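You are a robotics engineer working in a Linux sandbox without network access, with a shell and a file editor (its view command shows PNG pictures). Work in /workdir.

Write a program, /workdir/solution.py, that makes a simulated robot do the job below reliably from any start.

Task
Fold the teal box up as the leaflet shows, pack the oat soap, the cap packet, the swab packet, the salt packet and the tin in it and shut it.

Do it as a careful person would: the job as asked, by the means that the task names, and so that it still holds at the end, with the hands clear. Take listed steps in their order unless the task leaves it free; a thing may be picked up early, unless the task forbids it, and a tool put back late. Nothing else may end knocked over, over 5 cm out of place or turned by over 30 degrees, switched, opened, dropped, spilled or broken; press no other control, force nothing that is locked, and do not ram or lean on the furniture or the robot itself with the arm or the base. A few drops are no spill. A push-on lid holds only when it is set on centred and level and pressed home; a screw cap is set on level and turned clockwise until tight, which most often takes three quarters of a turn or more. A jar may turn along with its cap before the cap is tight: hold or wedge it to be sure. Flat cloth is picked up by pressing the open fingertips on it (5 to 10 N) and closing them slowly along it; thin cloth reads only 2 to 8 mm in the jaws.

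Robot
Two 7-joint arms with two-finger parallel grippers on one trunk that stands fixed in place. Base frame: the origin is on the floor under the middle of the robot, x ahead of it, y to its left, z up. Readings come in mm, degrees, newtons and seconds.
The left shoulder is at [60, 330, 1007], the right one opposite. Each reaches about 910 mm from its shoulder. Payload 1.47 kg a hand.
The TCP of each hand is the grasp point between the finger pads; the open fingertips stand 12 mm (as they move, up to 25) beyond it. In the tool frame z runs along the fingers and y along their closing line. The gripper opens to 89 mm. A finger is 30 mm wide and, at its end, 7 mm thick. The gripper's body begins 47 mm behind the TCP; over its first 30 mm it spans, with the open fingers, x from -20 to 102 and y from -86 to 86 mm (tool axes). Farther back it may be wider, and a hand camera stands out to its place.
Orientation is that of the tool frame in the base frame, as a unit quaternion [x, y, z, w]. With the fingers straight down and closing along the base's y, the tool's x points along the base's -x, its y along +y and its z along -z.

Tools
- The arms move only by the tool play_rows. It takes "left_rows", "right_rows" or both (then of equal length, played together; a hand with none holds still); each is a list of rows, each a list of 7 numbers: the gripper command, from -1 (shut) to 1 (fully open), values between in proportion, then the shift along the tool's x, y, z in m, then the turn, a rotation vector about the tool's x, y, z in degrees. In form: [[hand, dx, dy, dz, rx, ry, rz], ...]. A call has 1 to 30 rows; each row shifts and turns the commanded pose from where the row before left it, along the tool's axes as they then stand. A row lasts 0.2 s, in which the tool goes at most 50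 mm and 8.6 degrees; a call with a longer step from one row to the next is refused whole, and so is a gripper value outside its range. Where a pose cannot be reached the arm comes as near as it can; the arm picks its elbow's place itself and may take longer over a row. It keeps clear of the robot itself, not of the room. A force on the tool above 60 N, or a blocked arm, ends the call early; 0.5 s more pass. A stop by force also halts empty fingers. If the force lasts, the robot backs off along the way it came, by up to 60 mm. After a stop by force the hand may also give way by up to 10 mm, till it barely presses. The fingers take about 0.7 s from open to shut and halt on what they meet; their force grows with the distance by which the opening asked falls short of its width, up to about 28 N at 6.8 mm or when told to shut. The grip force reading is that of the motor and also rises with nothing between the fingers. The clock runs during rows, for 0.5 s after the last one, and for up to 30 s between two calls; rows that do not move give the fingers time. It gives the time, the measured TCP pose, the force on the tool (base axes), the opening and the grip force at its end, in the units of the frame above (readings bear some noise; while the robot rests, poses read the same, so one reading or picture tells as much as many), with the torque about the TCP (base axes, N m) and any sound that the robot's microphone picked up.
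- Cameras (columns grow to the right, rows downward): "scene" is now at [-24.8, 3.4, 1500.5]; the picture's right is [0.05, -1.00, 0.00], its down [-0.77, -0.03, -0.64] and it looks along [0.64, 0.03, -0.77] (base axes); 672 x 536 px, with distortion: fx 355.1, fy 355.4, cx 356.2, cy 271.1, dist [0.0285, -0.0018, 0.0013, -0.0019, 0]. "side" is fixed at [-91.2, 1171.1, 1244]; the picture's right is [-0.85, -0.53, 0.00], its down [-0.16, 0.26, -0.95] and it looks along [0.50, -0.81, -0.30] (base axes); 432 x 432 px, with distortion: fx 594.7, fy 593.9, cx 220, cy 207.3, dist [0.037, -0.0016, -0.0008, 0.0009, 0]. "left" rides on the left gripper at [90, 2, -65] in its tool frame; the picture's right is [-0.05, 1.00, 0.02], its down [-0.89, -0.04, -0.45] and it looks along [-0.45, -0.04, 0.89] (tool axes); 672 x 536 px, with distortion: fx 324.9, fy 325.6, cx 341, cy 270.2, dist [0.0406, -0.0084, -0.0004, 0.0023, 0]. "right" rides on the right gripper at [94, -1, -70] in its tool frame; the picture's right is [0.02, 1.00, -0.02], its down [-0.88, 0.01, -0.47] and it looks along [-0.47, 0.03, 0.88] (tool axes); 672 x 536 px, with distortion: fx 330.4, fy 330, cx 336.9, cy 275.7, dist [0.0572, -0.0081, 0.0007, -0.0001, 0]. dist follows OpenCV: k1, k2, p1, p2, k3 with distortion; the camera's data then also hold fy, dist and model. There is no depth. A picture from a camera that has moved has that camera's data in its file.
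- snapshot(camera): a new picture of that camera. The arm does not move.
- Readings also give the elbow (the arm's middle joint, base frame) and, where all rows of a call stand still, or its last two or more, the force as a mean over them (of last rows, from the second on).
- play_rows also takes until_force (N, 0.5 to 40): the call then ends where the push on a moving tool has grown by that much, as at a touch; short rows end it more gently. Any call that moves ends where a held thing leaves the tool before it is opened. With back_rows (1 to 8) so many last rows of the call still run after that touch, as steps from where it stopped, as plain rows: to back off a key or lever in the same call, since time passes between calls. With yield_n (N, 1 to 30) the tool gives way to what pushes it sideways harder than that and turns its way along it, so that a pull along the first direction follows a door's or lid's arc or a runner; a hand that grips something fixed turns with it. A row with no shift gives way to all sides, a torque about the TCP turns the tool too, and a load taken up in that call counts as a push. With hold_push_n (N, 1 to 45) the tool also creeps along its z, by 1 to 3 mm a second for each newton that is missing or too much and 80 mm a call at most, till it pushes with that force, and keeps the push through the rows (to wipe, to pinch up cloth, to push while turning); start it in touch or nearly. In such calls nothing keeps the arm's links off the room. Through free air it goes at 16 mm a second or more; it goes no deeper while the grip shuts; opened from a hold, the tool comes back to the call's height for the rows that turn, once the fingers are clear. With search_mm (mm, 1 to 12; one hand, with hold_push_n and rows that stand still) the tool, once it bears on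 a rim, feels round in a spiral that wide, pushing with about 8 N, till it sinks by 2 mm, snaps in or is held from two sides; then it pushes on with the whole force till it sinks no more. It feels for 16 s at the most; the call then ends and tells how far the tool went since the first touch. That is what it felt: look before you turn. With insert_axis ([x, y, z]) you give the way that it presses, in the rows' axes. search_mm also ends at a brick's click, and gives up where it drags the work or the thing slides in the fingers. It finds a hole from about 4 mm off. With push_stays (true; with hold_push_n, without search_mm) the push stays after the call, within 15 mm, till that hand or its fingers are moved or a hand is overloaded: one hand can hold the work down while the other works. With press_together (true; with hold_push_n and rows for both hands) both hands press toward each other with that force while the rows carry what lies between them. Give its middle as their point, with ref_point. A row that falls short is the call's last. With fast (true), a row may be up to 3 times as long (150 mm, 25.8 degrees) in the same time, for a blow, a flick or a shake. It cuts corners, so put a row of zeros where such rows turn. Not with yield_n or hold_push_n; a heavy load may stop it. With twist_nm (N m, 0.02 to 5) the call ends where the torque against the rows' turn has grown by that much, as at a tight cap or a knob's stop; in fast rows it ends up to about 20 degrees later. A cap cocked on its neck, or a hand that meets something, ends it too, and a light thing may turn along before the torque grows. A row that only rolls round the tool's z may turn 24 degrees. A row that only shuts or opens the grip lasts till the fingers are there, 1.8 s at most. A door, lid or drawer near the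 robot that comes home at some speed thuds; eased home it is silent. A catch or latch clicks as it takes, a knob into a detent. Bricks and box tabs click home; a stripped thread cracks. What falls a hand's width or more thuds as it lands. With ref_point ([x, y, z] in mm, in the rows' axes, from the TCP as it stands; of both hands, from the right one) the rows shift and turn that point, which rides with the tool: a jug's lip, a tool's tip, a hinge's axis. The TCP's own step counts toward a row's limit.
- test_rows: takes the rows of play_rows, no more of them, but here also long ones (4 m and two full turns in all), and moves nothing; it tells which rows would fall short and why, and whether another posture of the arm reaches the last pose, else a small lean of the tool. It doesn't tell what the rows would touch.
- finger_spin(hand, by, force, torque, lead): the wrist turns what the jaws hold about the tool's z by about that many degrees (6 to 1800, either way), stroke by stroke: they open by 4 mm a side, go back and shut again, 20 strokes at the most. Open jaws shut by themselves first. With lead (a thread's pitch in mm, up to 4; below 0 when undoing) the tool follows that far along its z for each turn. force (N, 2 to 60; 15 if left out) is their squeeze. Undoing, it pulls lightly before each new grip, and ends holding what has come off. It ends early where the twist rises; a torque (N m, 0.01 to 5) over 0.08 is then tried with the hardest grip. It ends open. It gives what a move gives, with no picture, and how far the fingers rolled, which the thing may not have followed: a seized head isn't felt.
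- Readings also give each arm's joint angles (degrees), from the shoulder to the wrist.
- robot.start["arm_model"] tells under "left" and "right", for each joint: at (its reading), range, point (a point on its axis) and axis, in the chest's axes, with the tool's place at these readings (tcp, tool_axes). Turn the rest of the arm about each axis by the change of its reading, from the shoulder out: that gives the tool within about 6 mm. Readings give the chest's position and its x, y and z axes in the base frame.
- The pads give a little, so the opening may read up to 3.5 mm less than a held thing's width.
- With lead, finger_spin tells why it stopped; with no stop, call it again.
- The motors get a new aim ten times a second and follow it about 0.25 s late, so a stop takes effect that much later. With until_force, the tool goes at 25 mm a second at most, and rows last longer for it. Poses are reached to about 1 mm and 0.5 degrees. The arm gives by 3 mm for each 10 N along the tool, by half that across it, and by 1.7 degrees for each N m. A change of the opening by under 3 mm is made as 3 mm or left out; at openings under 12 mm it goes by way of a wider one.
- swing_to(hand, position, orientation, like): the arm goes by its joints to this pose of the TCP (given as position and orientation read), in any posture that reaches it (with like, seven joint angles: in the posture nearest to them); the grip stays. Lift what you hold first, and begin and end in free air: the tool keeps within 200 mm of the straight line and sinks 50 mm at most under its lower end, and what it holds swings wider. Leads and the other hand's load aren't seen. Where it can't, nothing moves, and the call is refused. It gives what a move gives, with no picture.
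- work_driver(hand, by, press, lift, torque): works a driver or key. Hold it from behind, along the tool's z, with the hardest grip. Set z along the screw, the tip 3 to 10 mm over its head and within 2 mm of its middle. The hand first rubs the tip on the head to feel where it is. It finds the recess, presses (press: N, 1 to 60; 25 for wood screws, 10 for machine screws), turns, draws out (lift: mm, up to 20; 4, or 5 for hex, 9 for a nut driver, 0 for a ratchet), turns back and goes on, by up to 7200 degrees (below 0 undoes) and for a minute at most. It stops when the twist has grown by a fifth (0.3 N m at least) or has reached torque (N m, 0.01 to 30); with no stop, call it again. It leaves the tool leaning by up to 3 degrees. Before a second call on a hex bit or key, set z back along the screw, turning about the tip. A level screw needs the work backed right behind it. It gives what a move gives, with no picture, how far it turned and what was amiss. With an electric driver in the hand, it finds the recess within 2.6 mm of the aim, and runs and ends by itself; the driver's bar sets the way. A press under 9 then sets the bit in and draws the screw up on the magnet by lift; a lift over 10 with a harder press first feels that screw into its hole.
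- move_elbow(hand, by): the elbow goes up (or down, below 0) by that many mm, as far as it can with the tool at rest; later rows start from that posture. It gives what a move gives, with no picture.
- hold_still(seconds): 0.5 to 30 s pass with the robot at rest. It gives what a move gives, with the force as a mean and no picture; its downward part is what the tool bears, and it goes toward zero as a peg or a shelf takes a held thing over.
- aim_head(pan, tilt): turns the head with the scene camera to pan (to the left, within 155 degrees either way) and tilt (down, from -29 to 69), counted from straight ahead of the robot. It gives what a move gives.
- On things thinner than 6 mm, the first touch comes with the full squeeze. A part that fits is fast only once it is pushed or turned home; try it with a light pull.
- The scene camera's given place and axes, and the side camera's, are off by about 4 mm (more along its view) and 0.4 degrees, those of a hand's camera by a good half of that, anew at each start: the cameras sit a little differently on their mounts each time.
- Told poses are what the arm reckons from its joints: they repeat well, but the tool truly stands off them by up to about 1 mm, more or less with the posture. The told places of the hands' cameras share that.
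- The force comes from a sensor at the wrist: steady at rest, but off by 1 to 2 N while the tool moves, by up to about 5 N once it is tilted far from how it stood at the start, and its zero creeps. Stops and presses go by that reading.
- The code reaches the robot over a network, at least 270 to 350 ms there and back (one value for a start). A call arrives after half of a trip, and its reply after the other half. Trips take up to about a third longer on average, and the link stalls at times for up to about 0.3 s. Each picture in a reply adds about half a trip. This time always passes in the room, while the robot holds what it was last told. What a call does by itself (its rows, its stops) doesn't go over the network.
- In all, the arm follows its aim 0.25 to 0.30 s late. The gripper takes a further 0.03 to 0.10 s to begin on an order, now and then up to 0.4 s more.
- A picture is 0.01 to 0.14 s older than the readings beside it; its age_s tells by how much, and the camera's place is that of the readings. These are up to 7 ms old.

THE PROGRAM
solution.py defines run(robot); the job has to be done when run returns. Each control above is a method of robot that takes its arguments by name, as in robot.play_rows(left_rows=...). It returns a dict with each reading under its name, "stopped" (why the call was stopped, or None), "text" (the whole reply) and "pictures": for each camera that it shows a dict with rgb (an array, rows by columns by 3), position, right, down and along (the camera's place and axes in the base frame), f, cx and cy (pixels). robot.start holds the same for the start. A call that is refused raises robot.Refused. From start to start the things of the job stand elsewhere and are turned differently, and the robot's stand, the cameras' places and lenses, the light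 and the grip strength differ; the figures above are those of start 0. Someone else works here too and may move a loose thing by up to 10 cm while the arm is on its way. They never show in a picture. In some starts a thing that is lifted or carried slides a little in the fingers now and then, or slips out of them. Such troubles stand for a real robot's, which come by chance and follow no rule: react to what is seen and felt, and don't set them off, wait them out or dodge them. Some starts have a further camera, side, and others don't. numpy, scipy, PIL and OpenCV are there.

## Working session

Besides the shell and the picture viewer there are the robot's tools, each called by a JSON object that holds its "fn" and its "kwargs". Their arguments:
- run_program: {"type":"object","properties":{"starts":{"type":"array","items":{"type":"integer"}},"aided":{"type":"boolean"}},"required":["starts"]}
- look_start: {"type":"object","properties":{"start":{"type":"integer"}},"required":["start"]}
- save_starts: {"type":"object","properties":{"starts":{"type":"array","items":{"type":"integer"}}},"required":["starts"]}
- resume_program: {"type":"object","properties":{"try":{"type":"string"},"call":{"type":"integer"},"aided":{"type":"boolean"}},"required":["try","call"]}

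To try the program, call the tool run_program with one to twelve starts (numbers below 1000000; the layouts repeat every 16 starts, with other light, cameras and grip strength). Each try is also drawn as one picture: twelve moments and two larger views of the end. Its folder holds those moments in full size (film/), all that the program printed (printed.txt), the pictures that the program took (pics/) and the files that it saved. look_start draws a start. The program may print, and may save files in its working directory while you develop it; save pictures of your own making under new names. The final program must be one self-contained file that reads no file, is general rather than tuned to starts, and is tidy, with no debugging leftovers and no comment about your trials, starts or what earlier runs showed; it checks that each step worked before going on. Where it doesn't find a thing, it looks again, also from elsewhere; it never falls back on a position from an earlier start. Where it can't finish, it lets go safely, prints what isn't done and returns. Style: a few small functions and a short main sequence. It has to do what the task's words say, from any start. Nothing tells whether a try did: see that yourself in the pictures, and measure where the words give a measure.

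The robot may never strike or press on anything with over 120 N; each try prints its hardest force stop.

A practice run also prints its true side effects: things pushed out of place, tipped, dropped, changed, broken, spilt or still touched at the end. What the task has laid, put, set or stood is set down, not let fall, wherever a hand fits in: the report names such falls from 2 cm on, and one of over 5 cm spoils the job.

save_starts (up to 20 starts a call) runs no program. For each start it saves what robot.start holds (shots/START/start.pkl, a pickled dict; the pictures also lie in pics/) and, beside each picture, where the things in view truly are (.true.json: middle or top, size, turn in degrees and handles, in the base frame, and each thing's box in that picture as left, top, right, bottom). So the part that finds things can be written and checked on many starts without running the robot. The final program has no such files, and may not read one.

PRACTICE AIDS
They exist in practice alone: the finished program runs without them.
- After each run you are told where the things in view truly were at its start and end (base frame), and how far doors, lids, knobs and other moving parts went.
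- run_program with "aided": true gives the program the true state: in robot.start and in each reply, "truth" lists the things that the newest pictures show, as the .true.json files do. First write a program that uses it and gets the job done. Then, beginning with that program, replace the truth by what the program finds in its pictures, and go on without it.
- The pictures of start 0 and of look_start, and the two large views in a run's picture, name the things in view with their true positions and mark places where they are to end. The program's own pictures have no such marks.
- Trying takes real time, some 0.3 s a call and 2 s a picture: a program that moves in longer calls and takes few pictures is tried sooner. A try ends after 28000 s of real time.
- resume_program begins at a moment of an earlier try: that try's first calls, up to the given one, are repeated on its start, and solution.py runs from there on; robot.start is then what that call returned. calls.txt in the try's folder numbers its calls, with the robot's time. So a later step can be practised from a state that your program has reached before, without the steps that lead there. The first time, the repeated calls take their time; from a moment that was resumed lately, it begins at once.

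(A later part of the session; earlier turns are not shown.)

```bash
cd /workdir && cat build.sh && cat src/1_core.py
```

```text
#!/bin/bash
# build.sh [dev]
cd /workdir; cat src/*.py ${1:+dev/shim.py} > solution.py; python3 -m py_compile solution.py && wc -l solution.py
"""Fold the teal box, pack the five things in it and shut it.

Lengths are in mm, angles in degrees and forces in newtons. The box frame has its
origin in the middle of the box's floor, x pointing away from the robot and y towards
the lid. One hand pins the card while the other folds it: the "front" hand works at the
front wall's end of the blank, the "rear" hand at the lid's end.
"""
from collections import namedtuple

import cv2
import numpy as np
from scipy.optimize import least_squares, linear_sum_assignment
from scipy.spatial import KDTree
from scipy.spatial.transform import Rotation as Rot


class Trouble(Exception):
    """A step did not work out."""


def vec(*values):
    return np.array(values, float)


def ray(angle):
    return vec(np.cos(np.radians(angle)), np.sin(np.radians(angle)))


def bearing(v):
    return float(np.degrees(np.arctan2(v[1], v[0])))


def nearest(angle, to, period=360):
    return to + (angle - to + period / 2) % period - period / 2


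def spin(axis, angle):
    return Rot.from_rotvec(np.multiply(axis, angle), degrees=True)


def steps(start, end, size):
    return np.linspace(start, end, 2 + int(abs(end - start) / size))


def blend(keys, count):
    """Rows of numbers that lead through the keys in so many steps each."""
    return [row for a, b in zip(keys, keys[1:]) for row in np.linspace(a, b, count + 1)[1:]]


# ---------------------------------------------------------------- arms

UP = vec(0, 0, 1)
TIP = vec(0, 0, 24.3)       # middle of the shut fingers' end, in the tool frame
TOE = vec(15, 0, 24.3)      # its edge on the camera's side
HEEL = vec(-15, 0, 24.3)    # its other edge
LENS = vec(92, 0, -67)
LENS_TILT = 27
FAST, SLOW = 45, 11         # mm a row, in free air and near things

# The tool, turned by `turn`, has its point `at` on `point`; it gets there at `pace`.
Pose = namedtuple('Pose', 'point turn at gap pace', defaults=(TIP, 0, SLOW))


def tool(heading, lean=0, towards=0):
    """Fingers down, the camera on the side `heading`, the wrist leaning `towards`."""
    return spin(vec(*ray(towards + 90), 0), lean) * spin(UP, heading) * spin((1, 0, 0), 180)


def lean_and_heading(turn):
    shaft = -turn.apply(UP)
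    lean = vec(*ray(bearing(shaft) + 90), 0) * np.degrees(np.arccos(np.clip(shaft[2], -1, 1)))
    return lean, bearing((spin(lean, -1) * turn).apply((1, 0, 0)))


def finger_length(gap):
    return float(np.interp(gap, (0, 11, 22, 44, 67, 89), (24.3, 25.1, 24.9, 23.3, 19.2, 12)))


class Arm:
    """One arm, with the pose that it was last told to take."""

    def __init__(self, rig, name):
        self.rig, self.name = rig, name
        self.side = 1 if name == 'left' else -1
        self.shoulder = vec(60, 330 * self.side, 1007)
        self.gap = self.read('finger_gap')
        self.sync()

    def read(self, key):
        return self.rig.reply[f'{self.name}_{key}']

    def force(self):
        return vec(*self.read('force'))

    def where(self, at=TIP):
        return self.read('position') + Rot.from_quat(self.read('orientation')).apply(at)

    def sync(self):
        self.tcp, self.turn = vec(*self.read('position')), Rot.from_quat(self.read('orientation'))

    def stretch(self, tcp, turn):
        """Distance from the shoulder to the wrist's bending joint."""
        offset = turn.inv().apply(tcp - self.shoulder) - 247 * UP
        return np.hypot(np.hypot(*offset[:2]) - 76, offset[2])

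    def resolve(self, pose):
        """TCP and turn for a pose, leaning towards the shoulder where the reach needs it."""
        axis = vec(*ray(bearing(pose.point - self.shoulder) - 90), 0)
        for lean in np.arange(0, 45, .5):
            turn = spin(axis, lean) * pose.turn
            tcp = pose.point - turn.apply(pose.at)
            if self.stretch(tcp, turn) < 637:
                break
        return tcp, turn

    def route(self, poses):
        """The poses, filled in to one (tcp, turn, gap) a row."""
        forearm = self.where(-247 * UP) - self.read('elbow')
        tcp, (lean, heading) = self.tcp, lean_and_heading(self.turn)
        heading = nearest(heading, bearing(forearm) + self.side * self.read('joint angles')[6])
        route = []
        for pose in poses:
            goal, turn = self.resolve(pose)
            to_lean, to_heading = lean_and_heading(turn)
            to_heading = nearest(to_heading, heading)
            if abs(to_heading - heading) > 40:    # go round the way that the wrist allows
                to_heading = nearest(to_heading, bearing(goal - self.shoulder) - 10 * self.side)
            swing = np.hypot(np.linalg.norm(to_lean - lean), to_heading - heading)
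            count = int(max(np.linalg.norm(goal - tcp) / pose.pace, swing / 7.2)) + 1
            for f in np.arange(1, count + 1) / count:
                turn = spin(lean + f * (to_lean - lean), 1) * tool(heading + f * (to_heading - heading))
                route.append((tcp + f * (goal - tcp), turn, pose.gap))
            tcp, lean, heading = goal, to_lean, to_heading
        return route

    def row(self, tcp, turn, gap):
        shift = self.turn.inv().apply(tcp - self.tcp) / 1000
        roll = (self.turn.inv() * turn).as_rotvec(degrees=True)
        self.tcp, self.turn, self.gap = tcp, turn, gap
        return [float(v) for v in (np.clip(gap / 44.4 - 1, -1, 1), *shift, *roll)]

    def moved(self, shift=0, **changes):
        """The present pose, shifted."""
        return Pose(self.tcp + shift, self.turn, 0 * UP, self.gap)._replace(**changes)

    def follow(self, *poses, **options):
        return self.rig.follow({self: poses}, **options)

    def give(self, force):
        """How far the arm yields to a force on the tool."""
        out = self.tcp - self.shoulder
        span, axes = np.hypot(*out[:2]), spin(UP, bearing(out))
        compliance = vec((550, 0, .48 * span), (0, 1.65 * span, 0), (.48 * span, 0, 1.13 * span))
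        return axes.apply(compliance @ axes.inv().apply(force) / 1000)

    def press(self, newtons):
        """Bear down on what is under the fingers."""
        for _ in range(5):
            self.follow(self.moved(-self.give(newtons * UP - self.force()), pace=5))
            if self.force()[2] > .8 * newtons:
                return
        raise Trouble('the fingers found nothing to press on')

    def settle(self, pose):
        """Go to a pose in free air by the joints, with the elbow up."""
        tcp, turn = self.resolve(pose)
        out = bearing(tcp - self.shoulder)
        roll = nearest(lean_and_heading(turn)[1] - out, -10 * self.side)
        self.rig.reply = self.rig.robot.swing_to(
            hand=self.name, position=tcp.tolist(), orientation=turn.as_quat().tolist(),
            like=[-self.side * out, 0, 0, 115, 0, 65, self.side * roll])
        self.rig.wait()
        self.sync()

    def park(self):
        self.settle(Pose(vec(330, 560 * self.side, 1050), tool(0)))


class Rig:
    """The robot, with its latest readings."""

    def __init__(self, robot):
        self.robot = robot
        self.wait()
        self.arms = self.left, self.right = Arm(self, 'left'), Arm(self, 'right')
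        self.clicks = 0
        self.camera_errors = {name: np.zeros(7) for name in ('left', 'right', 'scene')}

    def wait(self, seconds=.5):
        self.reply = self.robot.hold_still(seconds=seconds)

    def follow(self, plans, dwell=0, **options):
        """Lead arms through their poses together. Tells whether a wanted touch ended it."""
        routes = {arm: arm.route(poses) for arm, poses in plans.items()}
        count = max(map(len, routes.values())) + int(dwell * 5)
        for first in range(0, count, 30):
            part = range(first, min(count, first + 30))
            rows = {f'{arm.name}_rows': [arm.row(*route[min(i, len(route) - 1)]) for i in part]
                    for arm, route in routes.items()}
            self.reply = self.robot.play_rows(**rows, **options)
            self.clicks += self.reply['text'].count('click')
            stop = self.reply['stopped']
            if stop or 'out of reach' in self.reply['text']:
                for arm in self.arms if stop else routes:
                    arm.sync()
                if stop and 'until_force' in options:
                    return True
                raise Trouble(stop or 'a pose is out of reach')
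        return False

    def look(self, camera):
        picture = self.robot.snapshot(camera=camera)['pictures'][camera]
        return View(picture, self.camera_errors[camera])
```

```bash
cd /workdir && cat src/2_vision.py src/3_box.py
```

```text
# ---------------------------------------------------------------- cameras


class Frame(namedtuple('Frame', 'origin yaw flip', defaults=(0, 1))):
    """A level frame; with flip -1 its y axis is mirrored."""

    @property
    def axes(self):
        return spin(UP, self.yaw).as_matrix() * (1, self.flip, 1)

    def world(self, points):
        return self.origin + np.asarray(points, float) @ self.axes.T

    def local(self, points):
        return (points - self.origin) @ self.axes

    def moved(self, shift, turn=0):
        return Frame(self.world(shift), self.yaw + self.flip * turn, self.flip)

    def pose(self, point, turn, at=TIP, gap=0, pace=SLOW):
        mirror = (1, self.flip, 1)
        return Pose(self.world(point), Rot.from_matrix(self.axes @ turn.as_matrix() * mirror), at * mirror, gap, pace)

    def grid(self, xs, ys):
        return self.world(np.stack(np.meshgrid(xs, ys, 0, indexing='ij'), -1)[:, :, 0])


class View:
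    """A picture, and its camera corrected by an error: shift, turn and zoom."""

    def __init__(self, picture, error):
        self.picture, self.error = picture, error
        self.rgb = cv2.GaussianBlur(picture['rgb'].astype(np.float32), (0, 0), .7)
        red, green, blue = cv2.split(self.rgb + 1)
        self.tint = np.dstack([red - blue, 2 * green - red - blue]) / (red + green + blue)[..., None]

    def likeness(self, colour, spread):
        return np.clip(1 - np.linalg.norm(self.tint - np.float32(colour), axis=2) / spread, 0, 1)

    def edges(self):
        light = np.log(self.rgb + 20)
        slopes = np.dstack([cv2.Sobel(light, -1, 1, 0), cv2.Sobel(light, -1, 0, 1)])
        return np.tanh(2 * np.linalg.norm(slopes, axis=2))

    def project(self, points):
        camera = self.picture
        axes = spin(self.error[3:6], 1).as_matrix() @ vec(camera['right'], camera['down'], camera['along'])
        seen = (points - camera['position']) @ axes.T + self.error[:3]
        flat = seen[..., :2] / np.maximum(seen[..., 2:], 1)
        k1, k2, p1, p2, _ = camera['dist']
        square = np.minimum((flat ** 2).sum(-1, keepdims=True), 3)
        scale = 1 + self.error[6] + k1 * square + k2 * square ** 2 + 2 * np.clip(flat, -2, 2) @ vec([p2], [p1])
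        return (flat * scale + square * (p2, p1)) * (camera['f'], camera['fy']) + (camera['cx'], camera['cy'])

    def sample(self, image, points):
        return pick(image, self.project(points))

    def cover(self, faces):
        """The part of the picture that these faces take up."""
        mask = np.zeros(self.rgb.shape[:2], np.float32)
        for face in faces:
            cv2.fillPoly(mask, [np.int32(np.clip(self.project(face), -5000, 5000) * 16)], 1, shift=4)
        return mask


def pick(image, pixels):
    return cv2.remap(image, np.float32(np.clip(pixels, -9, 9999)), None, cv2.INTER_LINEAR,
                     borderMode=cv2.BORDER_REPLICATE)


def rectangle(length, width):
    return vec((1, 1, 0), (-1, 1, 0), (-1, -1, 0), (1, -1, 0)) * (length / 2, width / 2, 0)


def rim(faces, spacing):
    """Points along the faces' edges, and the edges' directions there."""
    edges = [(a, b - a) for face in faces for a, b in zip(face, np.roll(face, -1, 0))]
    marks = [(a + f * run, run / np.linalg.norm(run)) for a, run in edges
             for f in steps(0, 1, spacing / np.linalg.norm(run))[1:-1]]
    return np.swapaxes(marks, 0, 1)


def match(plan, cell, faces, yaws, border):
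    """Per cell of a top view: how well the faces stand out there, and at which yaw."""
    half = int((np.linalg.norm(np.vstack(faces), axis=1).max() + border) / cell) + 1
    scores = []
    for yaw in yaws:
        inside = np.zeros((2 * half + 1,) * 2, np.uint8)
        for face in faces:
            corners = spin(UP, yaw).apply(face)[:, 1::-1] / cell + half
            cv2.fillPoly(inside, [np.int32(corners * 16)], 1, shift=4)
        around = (cv2.distanceTransform(1 - inside, cv2.DIST_L2, 3) * cell <= border) - inside
        scores.append(cv2.filter2D(plan, -1, inside / inside.sum() - around / around.sum()))
    return np.max(scores, 0), np.asarray(yaws)[np.argmax(scores, 0)]


def best(scores):
    return np.unravel_index(np.argmax(scores), np.shape(scores))


def trace(view, image, frame, faces, reach):
    """Points of the faces' silhouette, its normals, and where the image falls off along them."""
    points, runs = rim(faces, 4)
    pixels = view.project(frame.world(points))
    normals = (view.project(frame.world(points + runs)) - pixels) @ vec((0, 1), (-1, 0))
    normals /= np.linalg.norm(normals, axis=1, keepdims=True) + 1e-9
    offsets = np.arange(-reach - 2, reach + 2.1, .25)
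    cover = pick(view.cover(map(frame.world, faces)), pixels[:, None] + normals[:, None] * vec([-2.5], [2.5]))
    facing = cover[:, 0] - cover[:, 1]
    normals *= np.sign(facing)[:, None]
    profile = pick(image, pixels[:, None] + normals[:, None] * offsets[:, None])
    falls = profile[:, :-12] - profile[:, 12:] + profile[:, 4:-8] - profile[:, 8:-4]
    found = offsets[6:-6][falls.argmax(1)]
    good = (abs(facing) > .9) & (abs(found) < reach) & np.all((pixels > 4) & (pixels < vec(*image.shape[::-1]) - 5), 1)
    good &= falls.max(1) > .3 * np.percentile(image, 99.5)
    return points[good], normals[good], (pixels + found[:, None] * normals)[good]


def misfits(views, traces, frame):
    return np.concatenate([((view.project(frame.world(points)) - found) * normals).sum(1)
                           for view, (points, normals, found) in zip(views, traces)])


def align(views, images, frame, faces, errors=(), find_height=False):
    """The frame in which the faces fit the views, and how many rim points agree.

    The camera errors that are given are adjusted along with it.
    """
    def apply(guess):
        for error, share in zip(errors, guess[4:].reshape(-1, 7)):
            error[:] = share * (2.5, 2.5, 2.5, .25, .25, .25, .007)
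        return frame.moved(guess[:3] * (1, 1, find_height), guess[3])

    def residuals(guess):
        return np.r_[np.arctan(misfits(views, traces, apply(guess))), .05 * guess[:4], 2 * guess[4:]]

    guess = np.zeros(4 + 7 * len(errors))
    for reach in 16, 8, 4, 2.5:
        traces = [trace(view, image, frame, faces, reach) for view, image in zip(views, images)]
        guess = least_squares(residuals, np.r_[0, 0, 0, 0, guess[4:]], method='lm', ftol=1e-5).x
        frame = apply(guess)
    return frame, int((abs(misfits(views, traces, frame)) < 1.5).sum())


# ---------------------------------------------------------------- the box

CARD = 1.6
DESK_HEIGHT = 750           # only where the search begins
Panel = namedtuple('Panel', 'parent hinge out length corners')


def panel(parent, hinge, out, *profile):
    """A panel of the flat blank; its profile is (depth, from, to) from the hinge outward."""
    frame = Frame(vec(*hinge, 0), out)
    corners = [(depth, start, 0) for depth, start, _ in profile] + [(depth, end, 0) for depth, _, end in profile[::-1]]
    return Panel(parent, frame.origin, out, profile[-1][0], frame.world(corners))


def mirrored(right, parent):
    return Panel(parent, right.hinge * (-1, 1, 1), 180 - right.out, right.length, right.corners * (-1, 1, 1))


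PANELS = {
    'floor': panel(None, (0, -88.3), 90, (0, -83.4, 83.4), (174.3, -83.4, 83.4)),
    'far side': panel('floor', (83.4, 0), 0, (0, -85.8, 83.6), (53.1, -85.8, 83.6)),
    'far front ear': panel('far side', (83.4, -85.8), -90, (0, 1, 52.4), (38, 1, 52.4), (58.5, 1, 42)),
    'far back ear': panel('far side', (83.4, 83.6), 90, (0, -52.4, -1), (38, -52.4, -1), (58.5, -42, -1)),
    'front wall': panel('floor', (0, -88.3), -90, (0, -83.4, 83.4), (54, -83.4, 83.4)),
    'wall top': panel('front wall', (0, -142.3), -90, (0, -80.3, 80.3), (4.9, -80.3, 80.3)),
    'inner wall': panel('wall top', (0, -147.2), -90, (0, -80.3, 80.3), (51.5, -78, 78)),
    'back wall': panel('floor', (0, 86), 90, (0, -83.4, 83.4), (54.1, -83.4, 83.4)),
    'lid': panel('back wall', (0, 140.1), 90, (0, -80.3, 80.3), (166.7, -80.3, 80.3)),
    'far wing': panel('lid', (80.3, 0), 0, (0, 146, 301.5), (10, 148, 298), (19, 153, 295), (30, 167, 291),
                      (46.2, 197, 285.5)),
    'flap': panel('lid', (0, 306.8), 90, (0, -75, 75), (46.2, -64, 64)),
}
PANELS.update({name.replace('far', 'near'): mirrored(far, far.parent.replace('far', 'near'))
               for name, far in PANELS.items() if 'far' in name})


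def folded(name, points, angles):
    """Where points of a panel of the flat blank get to with the creases at these angles."""
    while name != 'floor':
        part = PANELS[name]
        points = part.hinge + spin(vec(*ray(part.out - 90), 0), angles.get(name, 0)).apply(points - part.hinge)
        name = part.parent
    return points


def box_faces(angles):
    return [folded(name, part.corners, angles) for name, part in PANELS.items()]


def tealness(view):
    teal = view.rgb @ np.float32((-1, .6, .4))
    return np.clip(teal + 15, 0, None) / (np.percentile(teal, 99) + 16)


def find_blank(view):
    """The place of the flat blank, from a single view."""
    teal, faces = tealness(view), box_faces({})
    grid = Frame(DESK_HEIGHT * UP).grid(np.arange(100, 1100, 6), np.arange(-700, 700, 6))
    scores, yaws = match(view.sample(teal, grid), 6, faces, range(-180, 180, 3), 25)
    spot = best(scores)
    if scores[spot] < .5:
        raise Trouble('the flat box is not in view')
    rough = Frame(grid[spot], nearest(yaws[spot], 0, 180), 1 if -90 <= yaws[spot] < 90 else -1)
    return align([view], [teal], rough, faces, find_height=True)[0]


class Box:
    """The box on the table: its frame, the angles of its creases and the hands' roles."""

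    def __init__(self, rig, frame):
        self.rig, self.frame, self.angles = rig, frame, {}
        self.rear, self.front = rig.arms[::frame.flip]

    def pose(self, *details, **more):
        return self.frame.pose(*details, **more)

    def locate(self):
        self.views = [self.rig.look(camera) for camera in ('scene', 'left', 'right')]
        self.frame, agreeing = align(self.views, [*map(tealness, self.views)], self.frame, box_faces(self.angles))
        return agreeing

    def measure(self, name):
        raise NotImplementedError

    def lift(self, arm, height=110):
        rise = height - self.frame.local(arm.tcp + arm.turn.apply(TIP))[2]
        if rise > 20:
            eased = arm.give(1.2 * arm.force()) * (np.linalg.norm(arm.force()) > 5)
            arm.follow(arm.moved(eased, pace=6), arm.moved(eased + 10 * UP), arm.moved(eased + rise * UP, pace=FAST))

    def stand_by(self, arm, heading=None):
        """Take a hand back to its own end of the blank."""
        end = 1 if arm is self.rear else -1
        self.lift(arm)
        arm.follow(arm.moved(self.frame.world((0, 75 + 330 * end, 230)) - arm.tcp, gap=0, pace=FAST))
        arm.settle(self.pose((0, 75 + 330 * end, 230), tool(90 * end if heading is None else heading)))

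    def visit(self, arm, pose, height=110):
        """Come down to a pose from above."""
        self.lift(arm, height)
        above = [pose._replace(point=np.maximum(pose.point, self.frame.origin * UP + level * UP - (1e4, 1e4, 0)),
                               pace=FAST) for level in (height, height - 35)]
        arm.follow(*above, pose)

    def pin(self, arm, x, y, lean=28):
        """Hold the card down with shut fingers, leaning away from the other hand."""
        away = 90 if arm is self.rear else -90
        self.visit(arm, self.pose((x, y, 1), tool(away, lean, away), TOE))
        arm.press(25)
        self.locate()
```

```bash
cd /workdir && cat src/4_table.py src/5_fold.py
```

```text
# ---------------------------------------------------------------- the table and the things

LEAFLET = vec((0, 214, 0), (0, -214, 0), (154, -214, 261), (154, 214, 261))
THING_HEIGHT = 19

# Usual size, tint, and the place in the box: x, y and the way that the long side points.
Kind = namedtuple('Kind', 'length width tint spread')
KINDS = {
    'cap packet': Kind(50, 50, (.11, -.12), .13),
    'tin': Kind(45, 45, (.38, -.08), .22),
    'swab packet': Kind(76, 34, (.035, .005), .11),
    'oat soap': Kind(63, 43, (.24, .12), .15),
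    'salt packet': Kind(56, 40, (-.015, -.16), .13),
}


def find_table(scene, close_views, height):
    """A frame on the table's near edge, and how far the table goes to either side."""
    depths, along, finds = np.arange(210, 650.), np.arange(-450, 450, 10), []
    edges = {view: view.edges() for view in (scene, *close_views)}
    for yaw in np.arange(-16, 16, .25):
        frame = Frame(height * UP, yaw)
        lines = [view.sample(image, frame.grid(depths, along)).mean(1) for view, image in edges.items()]
        scores = lines[0] * np.mean(lines[1:], 0)
        finds.append((scores.max(), depths[scores.argmax()], yaw))
    _, depth, yaw = max(finds)
    table = Frame(height * UP, yaw).moved((depth, 0, 0))
    sides = []
    for across in np.arange(-400, -860, -2), np.arange(400, 860, 2):
        lines = np.percentile(scene.sample(edges[scene], table.grid(np.arange(20, 500, 10), across)), 25, 0)
        sides.append(across[np.argmax(lines > .3 * lines.max() + .7 * np.median(lines[:50]))])
    return table, sides


def find_leaflet(view, table):
    edges, points = cv2.GaussianBlur(view.edges(), (0, 0), 1), rim([LEAFLET], 25)[0]
    places = table.grid(np.arange(260, 520, 5), np.arange(-400, 400, 5)).reshape(-1, 1, 3)
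    yaws = np.arange(-30, 31, 1.5)
    turn, place = best([view.sample(edges, places + spin(UP, yaw).apply(points)).mean(1) for yaw in yaws])
    return Frame(places[place, 0], yaws[turn])


Thing = namedtuple('Thing', 'score name frame length width')


def spot_thing(view, name, centre, radius, cell, allowed):
    """Where four edges of the thing's size close round its colour, near a point of the table."""
    kind, span, finds = KINDS[name], np.arange(-radius, radius, cell), []
    light = np.log(view.rgb + 20)

    def mean(image, length, width):
        return cv2.blur(image, (int(width / cell) | 1, int(length / cell) | 1))

    for yaw in np.arange(-90, 90, 3 * cell):
        grid = Frame(centre, yaw).grid(span, span)
        pixels = view.project(grid + THING_HEIGHT * UP)
        slopes = [np.linalg.norm(slope, axis=2) for slope in np.gradient(pick(light, pixels), cell, axis=(0, 1))]
        straight = .4 if name == 'tin' else .85
        ends = mean(np.tanh(15 * slopes[0]), 0, straight * kind.width)
        sides = mean(np.tanh(15 * slopes[1]), straight * kind.length, 0)
        tint = mean(pick(view.tint, pixels), .7 * kind.length, .7 * kind.width)
        colour = np.exp(-((tint - kind.tint) ** 2).sum(2) / kind.spread ** 2) * allowed(grid)
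        for scale in np.arange(.9, 1.11, .034) if cell < 2 else [1]:
            long, wide = (round(scale * size / cell / 2) for size in kind[:2])
            scores = colour * (np.roll(ends, long, 0) * np.roll(ends, -long, 0)
                               * np.roll(sides, wide, 1) * np.roll(sides, -wide, 1)) ** .25
            spot = best(scores)
            finds.append(Thing(scores[spot], name, Frame(grid[spot], yaw), scale * kind.length, scale * kind.width))
    return max(finds, key=lambda thing: thing.score)


def find_things(view, grid, hidden):
    """Rough places of the things: printed blobs on a 3 mm grid over the table, told apart by tint."""
    pixels = view.project(grid + THING_HEIGHT / 2 * UP)
    free = pick(cv2.dilate(np.maximum(hidden, tealness(view) > .5), np.ones((3, 3))), pixels) < .1
    plan = pick(view.rgb, pixels)
    tints = cv2.GaussianBlur(pick(view.tint, pixels), (0, 0), 2)
    plan[~free] = np.median(plan[free], 0)
    change = np.log((plan + 20) / (cv2.medianBlur(np.uint8(plan), 51) + 20.))
    odd = np.tanh(9 * np.linalg.norm(change - .8 * change.mean(2, keepdims=True), axis=2)) * free
    printed = cv2.GaussianBlur(pick(view.edges(), pixels) * free, (0, 0), 5)
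    places, costs = [], []
    for _ in range(10):
        blobs = cv2.GaussianBlur(odd, (0, 0), 5, borderType=cv2.BORDER_CONSTANT) * printed ** .7
        spot = best(blobs)
        places.append(grid[spot])
        costs.append([np.linalg.norm(tints[spot] - kind.tint) / kind.spread - 2 * np.log(blobs[spot] + .01)
                      for kind in KINDS.values()])
        odd[np.linalg.norm(grid - grid[spot], axis=2) < 42] = 0
    return dict(zip(KINDS, vec(*places)[linear_sum_assignment(np.transpose(costs))[1]]))


# ---------------------------------------------------------------- folding

def slope(out, angle):
    """The direction of a panel that points `out` when flat, folded up by an angle."""
    return vec(*ray(out) * ray(angle)[0], ray(angle)[1])


def slide(box, goal):
    """Drag the flat blank to a new frame under the fingertips of both hands."""
    def poses(frame, z):
        return {box.rear: frame.pose((0, 190, z), tool(90)), box.front: frame.pose((0, -50, z), tool(-90))}

    for arm, pose in poses(box.frame, 8).items():
        box.visit(arm, pose)
    box.rig.follow({arm: [pose._replace(pace=4)] for arm, pose in poses(box.frame, -3).items()})
    way = [poses(frame, -3) for frame in between(box.frame, goal)]
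    box.rig.follow({arm: [stop[arm] for stop in way] for arm in box.rig.arms})
    box.rig.follow({arm: [poses(goal, 8)[arm], pose._replace(pace=FAST)] for arm, pose in poses(goal, 200).items()})
    box.frame = goal
    box.locate()


def between(start, goal):
    return [start._replace(origin=start.origin + f * (goal.origin - start.origin),
                           yaw=start.yaw + f * (goal.yaw - start.yaw)) for f in np.linspace(0, 1, 15)]


def prise(box, arm, hinge, out, length, corner, angle=70):
    """Press the fingers' narrow side against a flat panel's edge and rub it up."""
    outward = box.frame.axes @ slope(out, 0)
    turn = tool(out if corner is HEEL else out + 180, 3, out + 180)
    box.visit(arm, box.pose(hinge + (length + 6) * slope(out, 0) - 2 * UP, turn, corner))
    for _ in range(3):
        if arm.force()[2] < 2.5:
            arm.follow(arm.moved(-arm.give(4 * UP) - .5 * UP, pace=3))
    down = 5 if arm.force()[2] >= 2.5 else 0    # no table lies under an overhanging edge
    for _ in range(7):
        arm.follow(arm.moved(-arm.give(11 * outward + down * UP - arm.force()), pace=3))
        if arm.force() @ outward - arm.force()[2] > 8.5 - down:
            break
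    else:
        raise Trouble('the fingers did not catch the edge of the card')
    start = arm.tcp + arm.give(arm.force()) - length * outward

    def rub(a):
        push = box.frame.axes @ (np.interp(a, (20, 70), (12, 7)) * slope(out, a) - slope(out, a + 90))
        return arm.moved(start + box.frame.axes @ slope(out, a) * length - arm.give(push) - arm.tcp)

    arm.follow(*map(rub, (0, 3, *steps(7, angle, 7))), dwell=.6)
    arm.follow(*[box.pose(hinge + (length + 12) * slope(out, a), turn, corner) for a in steps(angle, 8, 25)])


def push_over(box, arm, hinge, out, length, corner, angle, dwell):
    """Fold a half raised panel on from outside, far enough to make up for its springing back."""
    turn = tool(out if corner is HEEL else out + 180, 3, out + 180)

    def pose(a):
        reach = length * slope(out, a) - 14 * UP if a <= 90 else (length - 14) * slope(out, a) + 1.5 * UP
        return box.pose(hinge + reach, turn, corner)

    box.visit(arm, box.pose(hinge + (length + 12) * slope(out, 8), turn, corner), 0)
    arm.follow(*map(pose, steps(22, angle, 8)), dwell=dwell)
    arm.follow(*map(pose, steps(angle, .43 * angle, 12)))
    box.lift(arm)


def fold_up(box, arm, name, prise_at, push_at, corner, angle, dwell=4.5):
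    part = PANELS[name]
    prise(box, arm, part.hinge + (0, prise_at, 0), part.out, part.length, corner)
    push_over(box, arm, part.hinge + (0, push_at, 0), part.out, part.length, corner, angle, dwell)
    box.measure(name)


def fold_sides(box):
    for name, x in ('far side', -55), ('near side', 55):
        box.stand_by(box.front, PANELS[name].out + 180)
        box.pin(box.rear, x, 55)
        fold_up(box, box.front, name, 22, -20, TOE, 158)


def fold_ear(box, arm, name, angle=158):
    """Sweep an ear inward, low and near its tip so that its side wall stays up."""
    part = PANELS[name]
    side, end = np.sign(part.hinge[:2])

    def pose(a, clear=0):
        along, inward = ray(a)
        reach = (side * (.6 - 43 * inward + 8 * np.clip(4 * along, -1, 1) + clear), end * (43 * along + 15), 9)
        return box.pose(part.hinge + reach, tool(part.out))

    box.visit(arm, pose(0, 35))
    arm.follow(*map(pose, steps(0, angle, 12)), dwell=2.4)
    arm.follow(*map(pose, steps(angle, 55, 15)))
    box.lift(arm)
    box.measure(name)


def fold_ears(box):
    for worker, helper, end, y in (box.front, box.rear, 'front', 45), (box.rear, box.front, 'back', -45):
        box.stand_by(worker)
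        box.pin(helper, 0, y, 22)
        for side in 'near', 'far':
            fold_ear(box, worker, f'{side} {end} ear')
    for name, side in ('far side', 1), ('near side', -1):
        away, upright = (box.pose((side * x, 40, 30), tool(90, 15, 90)) for x in (125, 92))
        box.visit(box.rear, away)
        box.rear.follow(upright, dwell=.4)
        box.rear.follow(away)
        box.lift(box.rear)
        box.measure(name)


def raise_front(box):
    """Stand the front wall up with the inner wall laid over, and crease the top between them."""
    arm = box.front
    prise(box, arm, vec(0, -146, 0), -90, 51.5, HEEL, 66)
    way = (-210, 13, 24), (-172, 13, 24), (-161, 34, 28), (-138, 60, 28), (-108, 73, 28), (-81, 74, 25), \\
        (-74, 66, 15), (-72, 59, 4)
    arm.follow(*[box.pose((0, y, z), tool(-90, lean, -90), HEEL) for y, z, lean in [way[0], *blend(way, 5)]])
    arm.press(22)
    arm.follow(arm.moved(box.frame.axes @ (0, 21, -3.5), pace=1.5), dwell=1)
    arm.follow(arm.moved(-arm.give(8 * UP), pace=3))
    box.lift(arm, 130)


def roll_front(box):
    """Close the open jaws over the double wall, which rolls the inner wall down."""
    def pose(wall, depth, lean, gap):
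        point = PANELS['front wall'].hinge + (54 - depth) * slope(-90, wall) + slope(-90, wall - 90)
        return box.pose(point, tool(0, lean, -90), vec(0, max(gap, 6) / 2, finger_length(gap)), gap)

    way = (30, 0, 40, 80), (55, 12, 45, 80), (88, 12, 45, 80), (89, 14, 45, 55), (90, 34, 45, 52), \\
        (90, 38, 35, 40), (90, 38, 17, 28), (90, 42, 6, 16), (90, 44, 0, 16)
    box.visit(box.front, pose(*way[0]), 130)
    box.front.follow(*[pose(*row) for row in blend(way, 5)])
    box.front.follow(pose(90, 44, 0, 0), dwell=1)
    box.front.follow(pose(90, 42, 0, 30), dwell=.6)
    box.lift(box.front)


def fold_front(box):
    box.stand_by(box.front)
    box.pin(box.rear, 0, 55, 25)
    raise_front(box)
    box.measure('front wall')
    roll_front(box)
    box.visit(box.front, box.pose((0, -86, 56), tool(-90)))
    box.front.press(25)
    box.lift(box.front)
    box.measure('front wall')


def fold_lid_rim(box):
    for name, x in ('far wing', -55), ('near wing', 55):
        box.stand_by(box.rear, PANELS[name].out + 180)
        box.pin(box.front, x, 236)
        fold_up(box, box.rear, name, 268, 279, TOE, 166)
    box.stand_by(box.rear)
    box.pin(box.front, 0, 228)
    fold_up(box, box.rear, 'flap', 0, 0, HEEL, 94, 1)


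def hold_ridge(box, newtons):
    box.visit(box.front, box.pose((0, -91, 54), tool(-90, 30, -90)))
    box.front.press(newtons)
    box.locate()


def behind_lid(box, way):
    """Poses behind the lid, from (angle, distance, lean) about the back wall's crease."""
    return [box.pose(PANELS['back wall'].hinge + distance * slope(90, angle), tool(90, lean, 90), HEEL, pace=14)
            for angle, distance, lean in way]


UNDER_LID = (30, 255, 28), (8, 245, 28), (7, 205, 28), (25, 185, 40), (50, 170, 50), (75, 160, 40)


def fold_back(box):
    """Crease the back wall by swinging the lid on its near wing, then push it upright."""
    def grip(angle, gap=0, up=0):
        swing = spin((1, 0, 0), angle)
        return box.pose(PANELS['back wall'].hinge + swing.apply((-78.5, 129, 18 + up)),
                        swing * spin((0, 1, 0), 6) * tool(90, 24, 90), gap=gap)

    arm = box.rear
    box.stand_by(arm)
    hold_ridge(box, 15)
    box.visit(arm, grip(0, 36))
    arm.follow(grip(0), dwell=1)
    arm.follow(*map(grip, steps(0, 70, 4)), dwell=2)
    arm.follow(*map(grip, steps(70, 27, 4)))
    arm.follow(grip(27, 36), dwell=1)
    arm.follow(grip(27, 36, 50), *behind_lid(box, [(48, 250, 10), *UNDER_LID, (97, 160, 20)]), dwell=3)
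    arm.follow(*behind_lid(box, [(70, 170, 40), (45, 190, 45), (35, 245, 35)]))
    box.measure('back wall')


def on_lid(angle, along, inside, wall=90):
    """A point by the lid, which has swung by an angle from lying flat."""
    return PANELS['back wall'].hinge + 54 * slope(90, wall) + along * slope(90, angle) + inside * slope(90, angle + 90)


def shut_lid(box):
    """Push the lid over, steer its flap in behind the front wall, and press it down."""
    def push(angle, along, lean):
        return box.pose(on_lid(angle, along, -1), tool(90, lean, 90), HEEL, pace=8)

    def steer(angle, flap, wall=90):
        return box.pose(on_lid(angle, *((166.7, 0) + 32 * ray(flap) + ray(flap - 90)), wall), tool(-90, 8, -90), HEEL)

    def back_stop(y, z):
        return box.pose((0, y, z), tool(90, 5, 90), HEEL, pace=20)

    rear, front = box.rear, box.front
    box.stand_by(rear)
    hold_ridge(box, 10)
    rear.follow(*behind_lid(box, [(32, 300, 28), *UNDER_LID, (90, 160, 25)]),
                *[push(a, 97 + a / 10, 25) for a in steps(90, 149, 4)])
    front.follow(front.moved(front.give(1.3 * front.force()), pace=6), box.pose((0, -160, 75), tool(-90, 30, -90)),
                 box.pose((0, -160, 160), tool(-90, 8, -90), pace=25), *[steer(150, a) for a in steps(20, 76, 10)])
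    rear.follow(box.pose((0, 30, 125), tool(90, 25, 90), HEEL, pace=20), back_stop(108, 100), back_stop(108, 44),
                back_stop(89, 44)._replace(pace=5))
    way = (150, 76, 90), (152, 90, 88), (156, 100, 88), (162, 100, 88), (167, 98, 88)
    front.follow(*[steer(*row) for row in blend(way, 5)])
    rear.follow(back_stop(98, 44), back_stop(98, 95), *[push(a, 100, 10) for a in steps(158, 167, 3)])
    front.follow(front.moved(box.frame.axes @ (0, -60, 10)))
    rear.follow(*[push(a, 102, np.interp(a, (167, 178), (10, 0))) for a in steps(167, 181, 2)], dwell=3)
    rear.follow(rear.moved(30 * UP, pace=4))
    box.lift(rear, 200)
    box.measure('lid')
```

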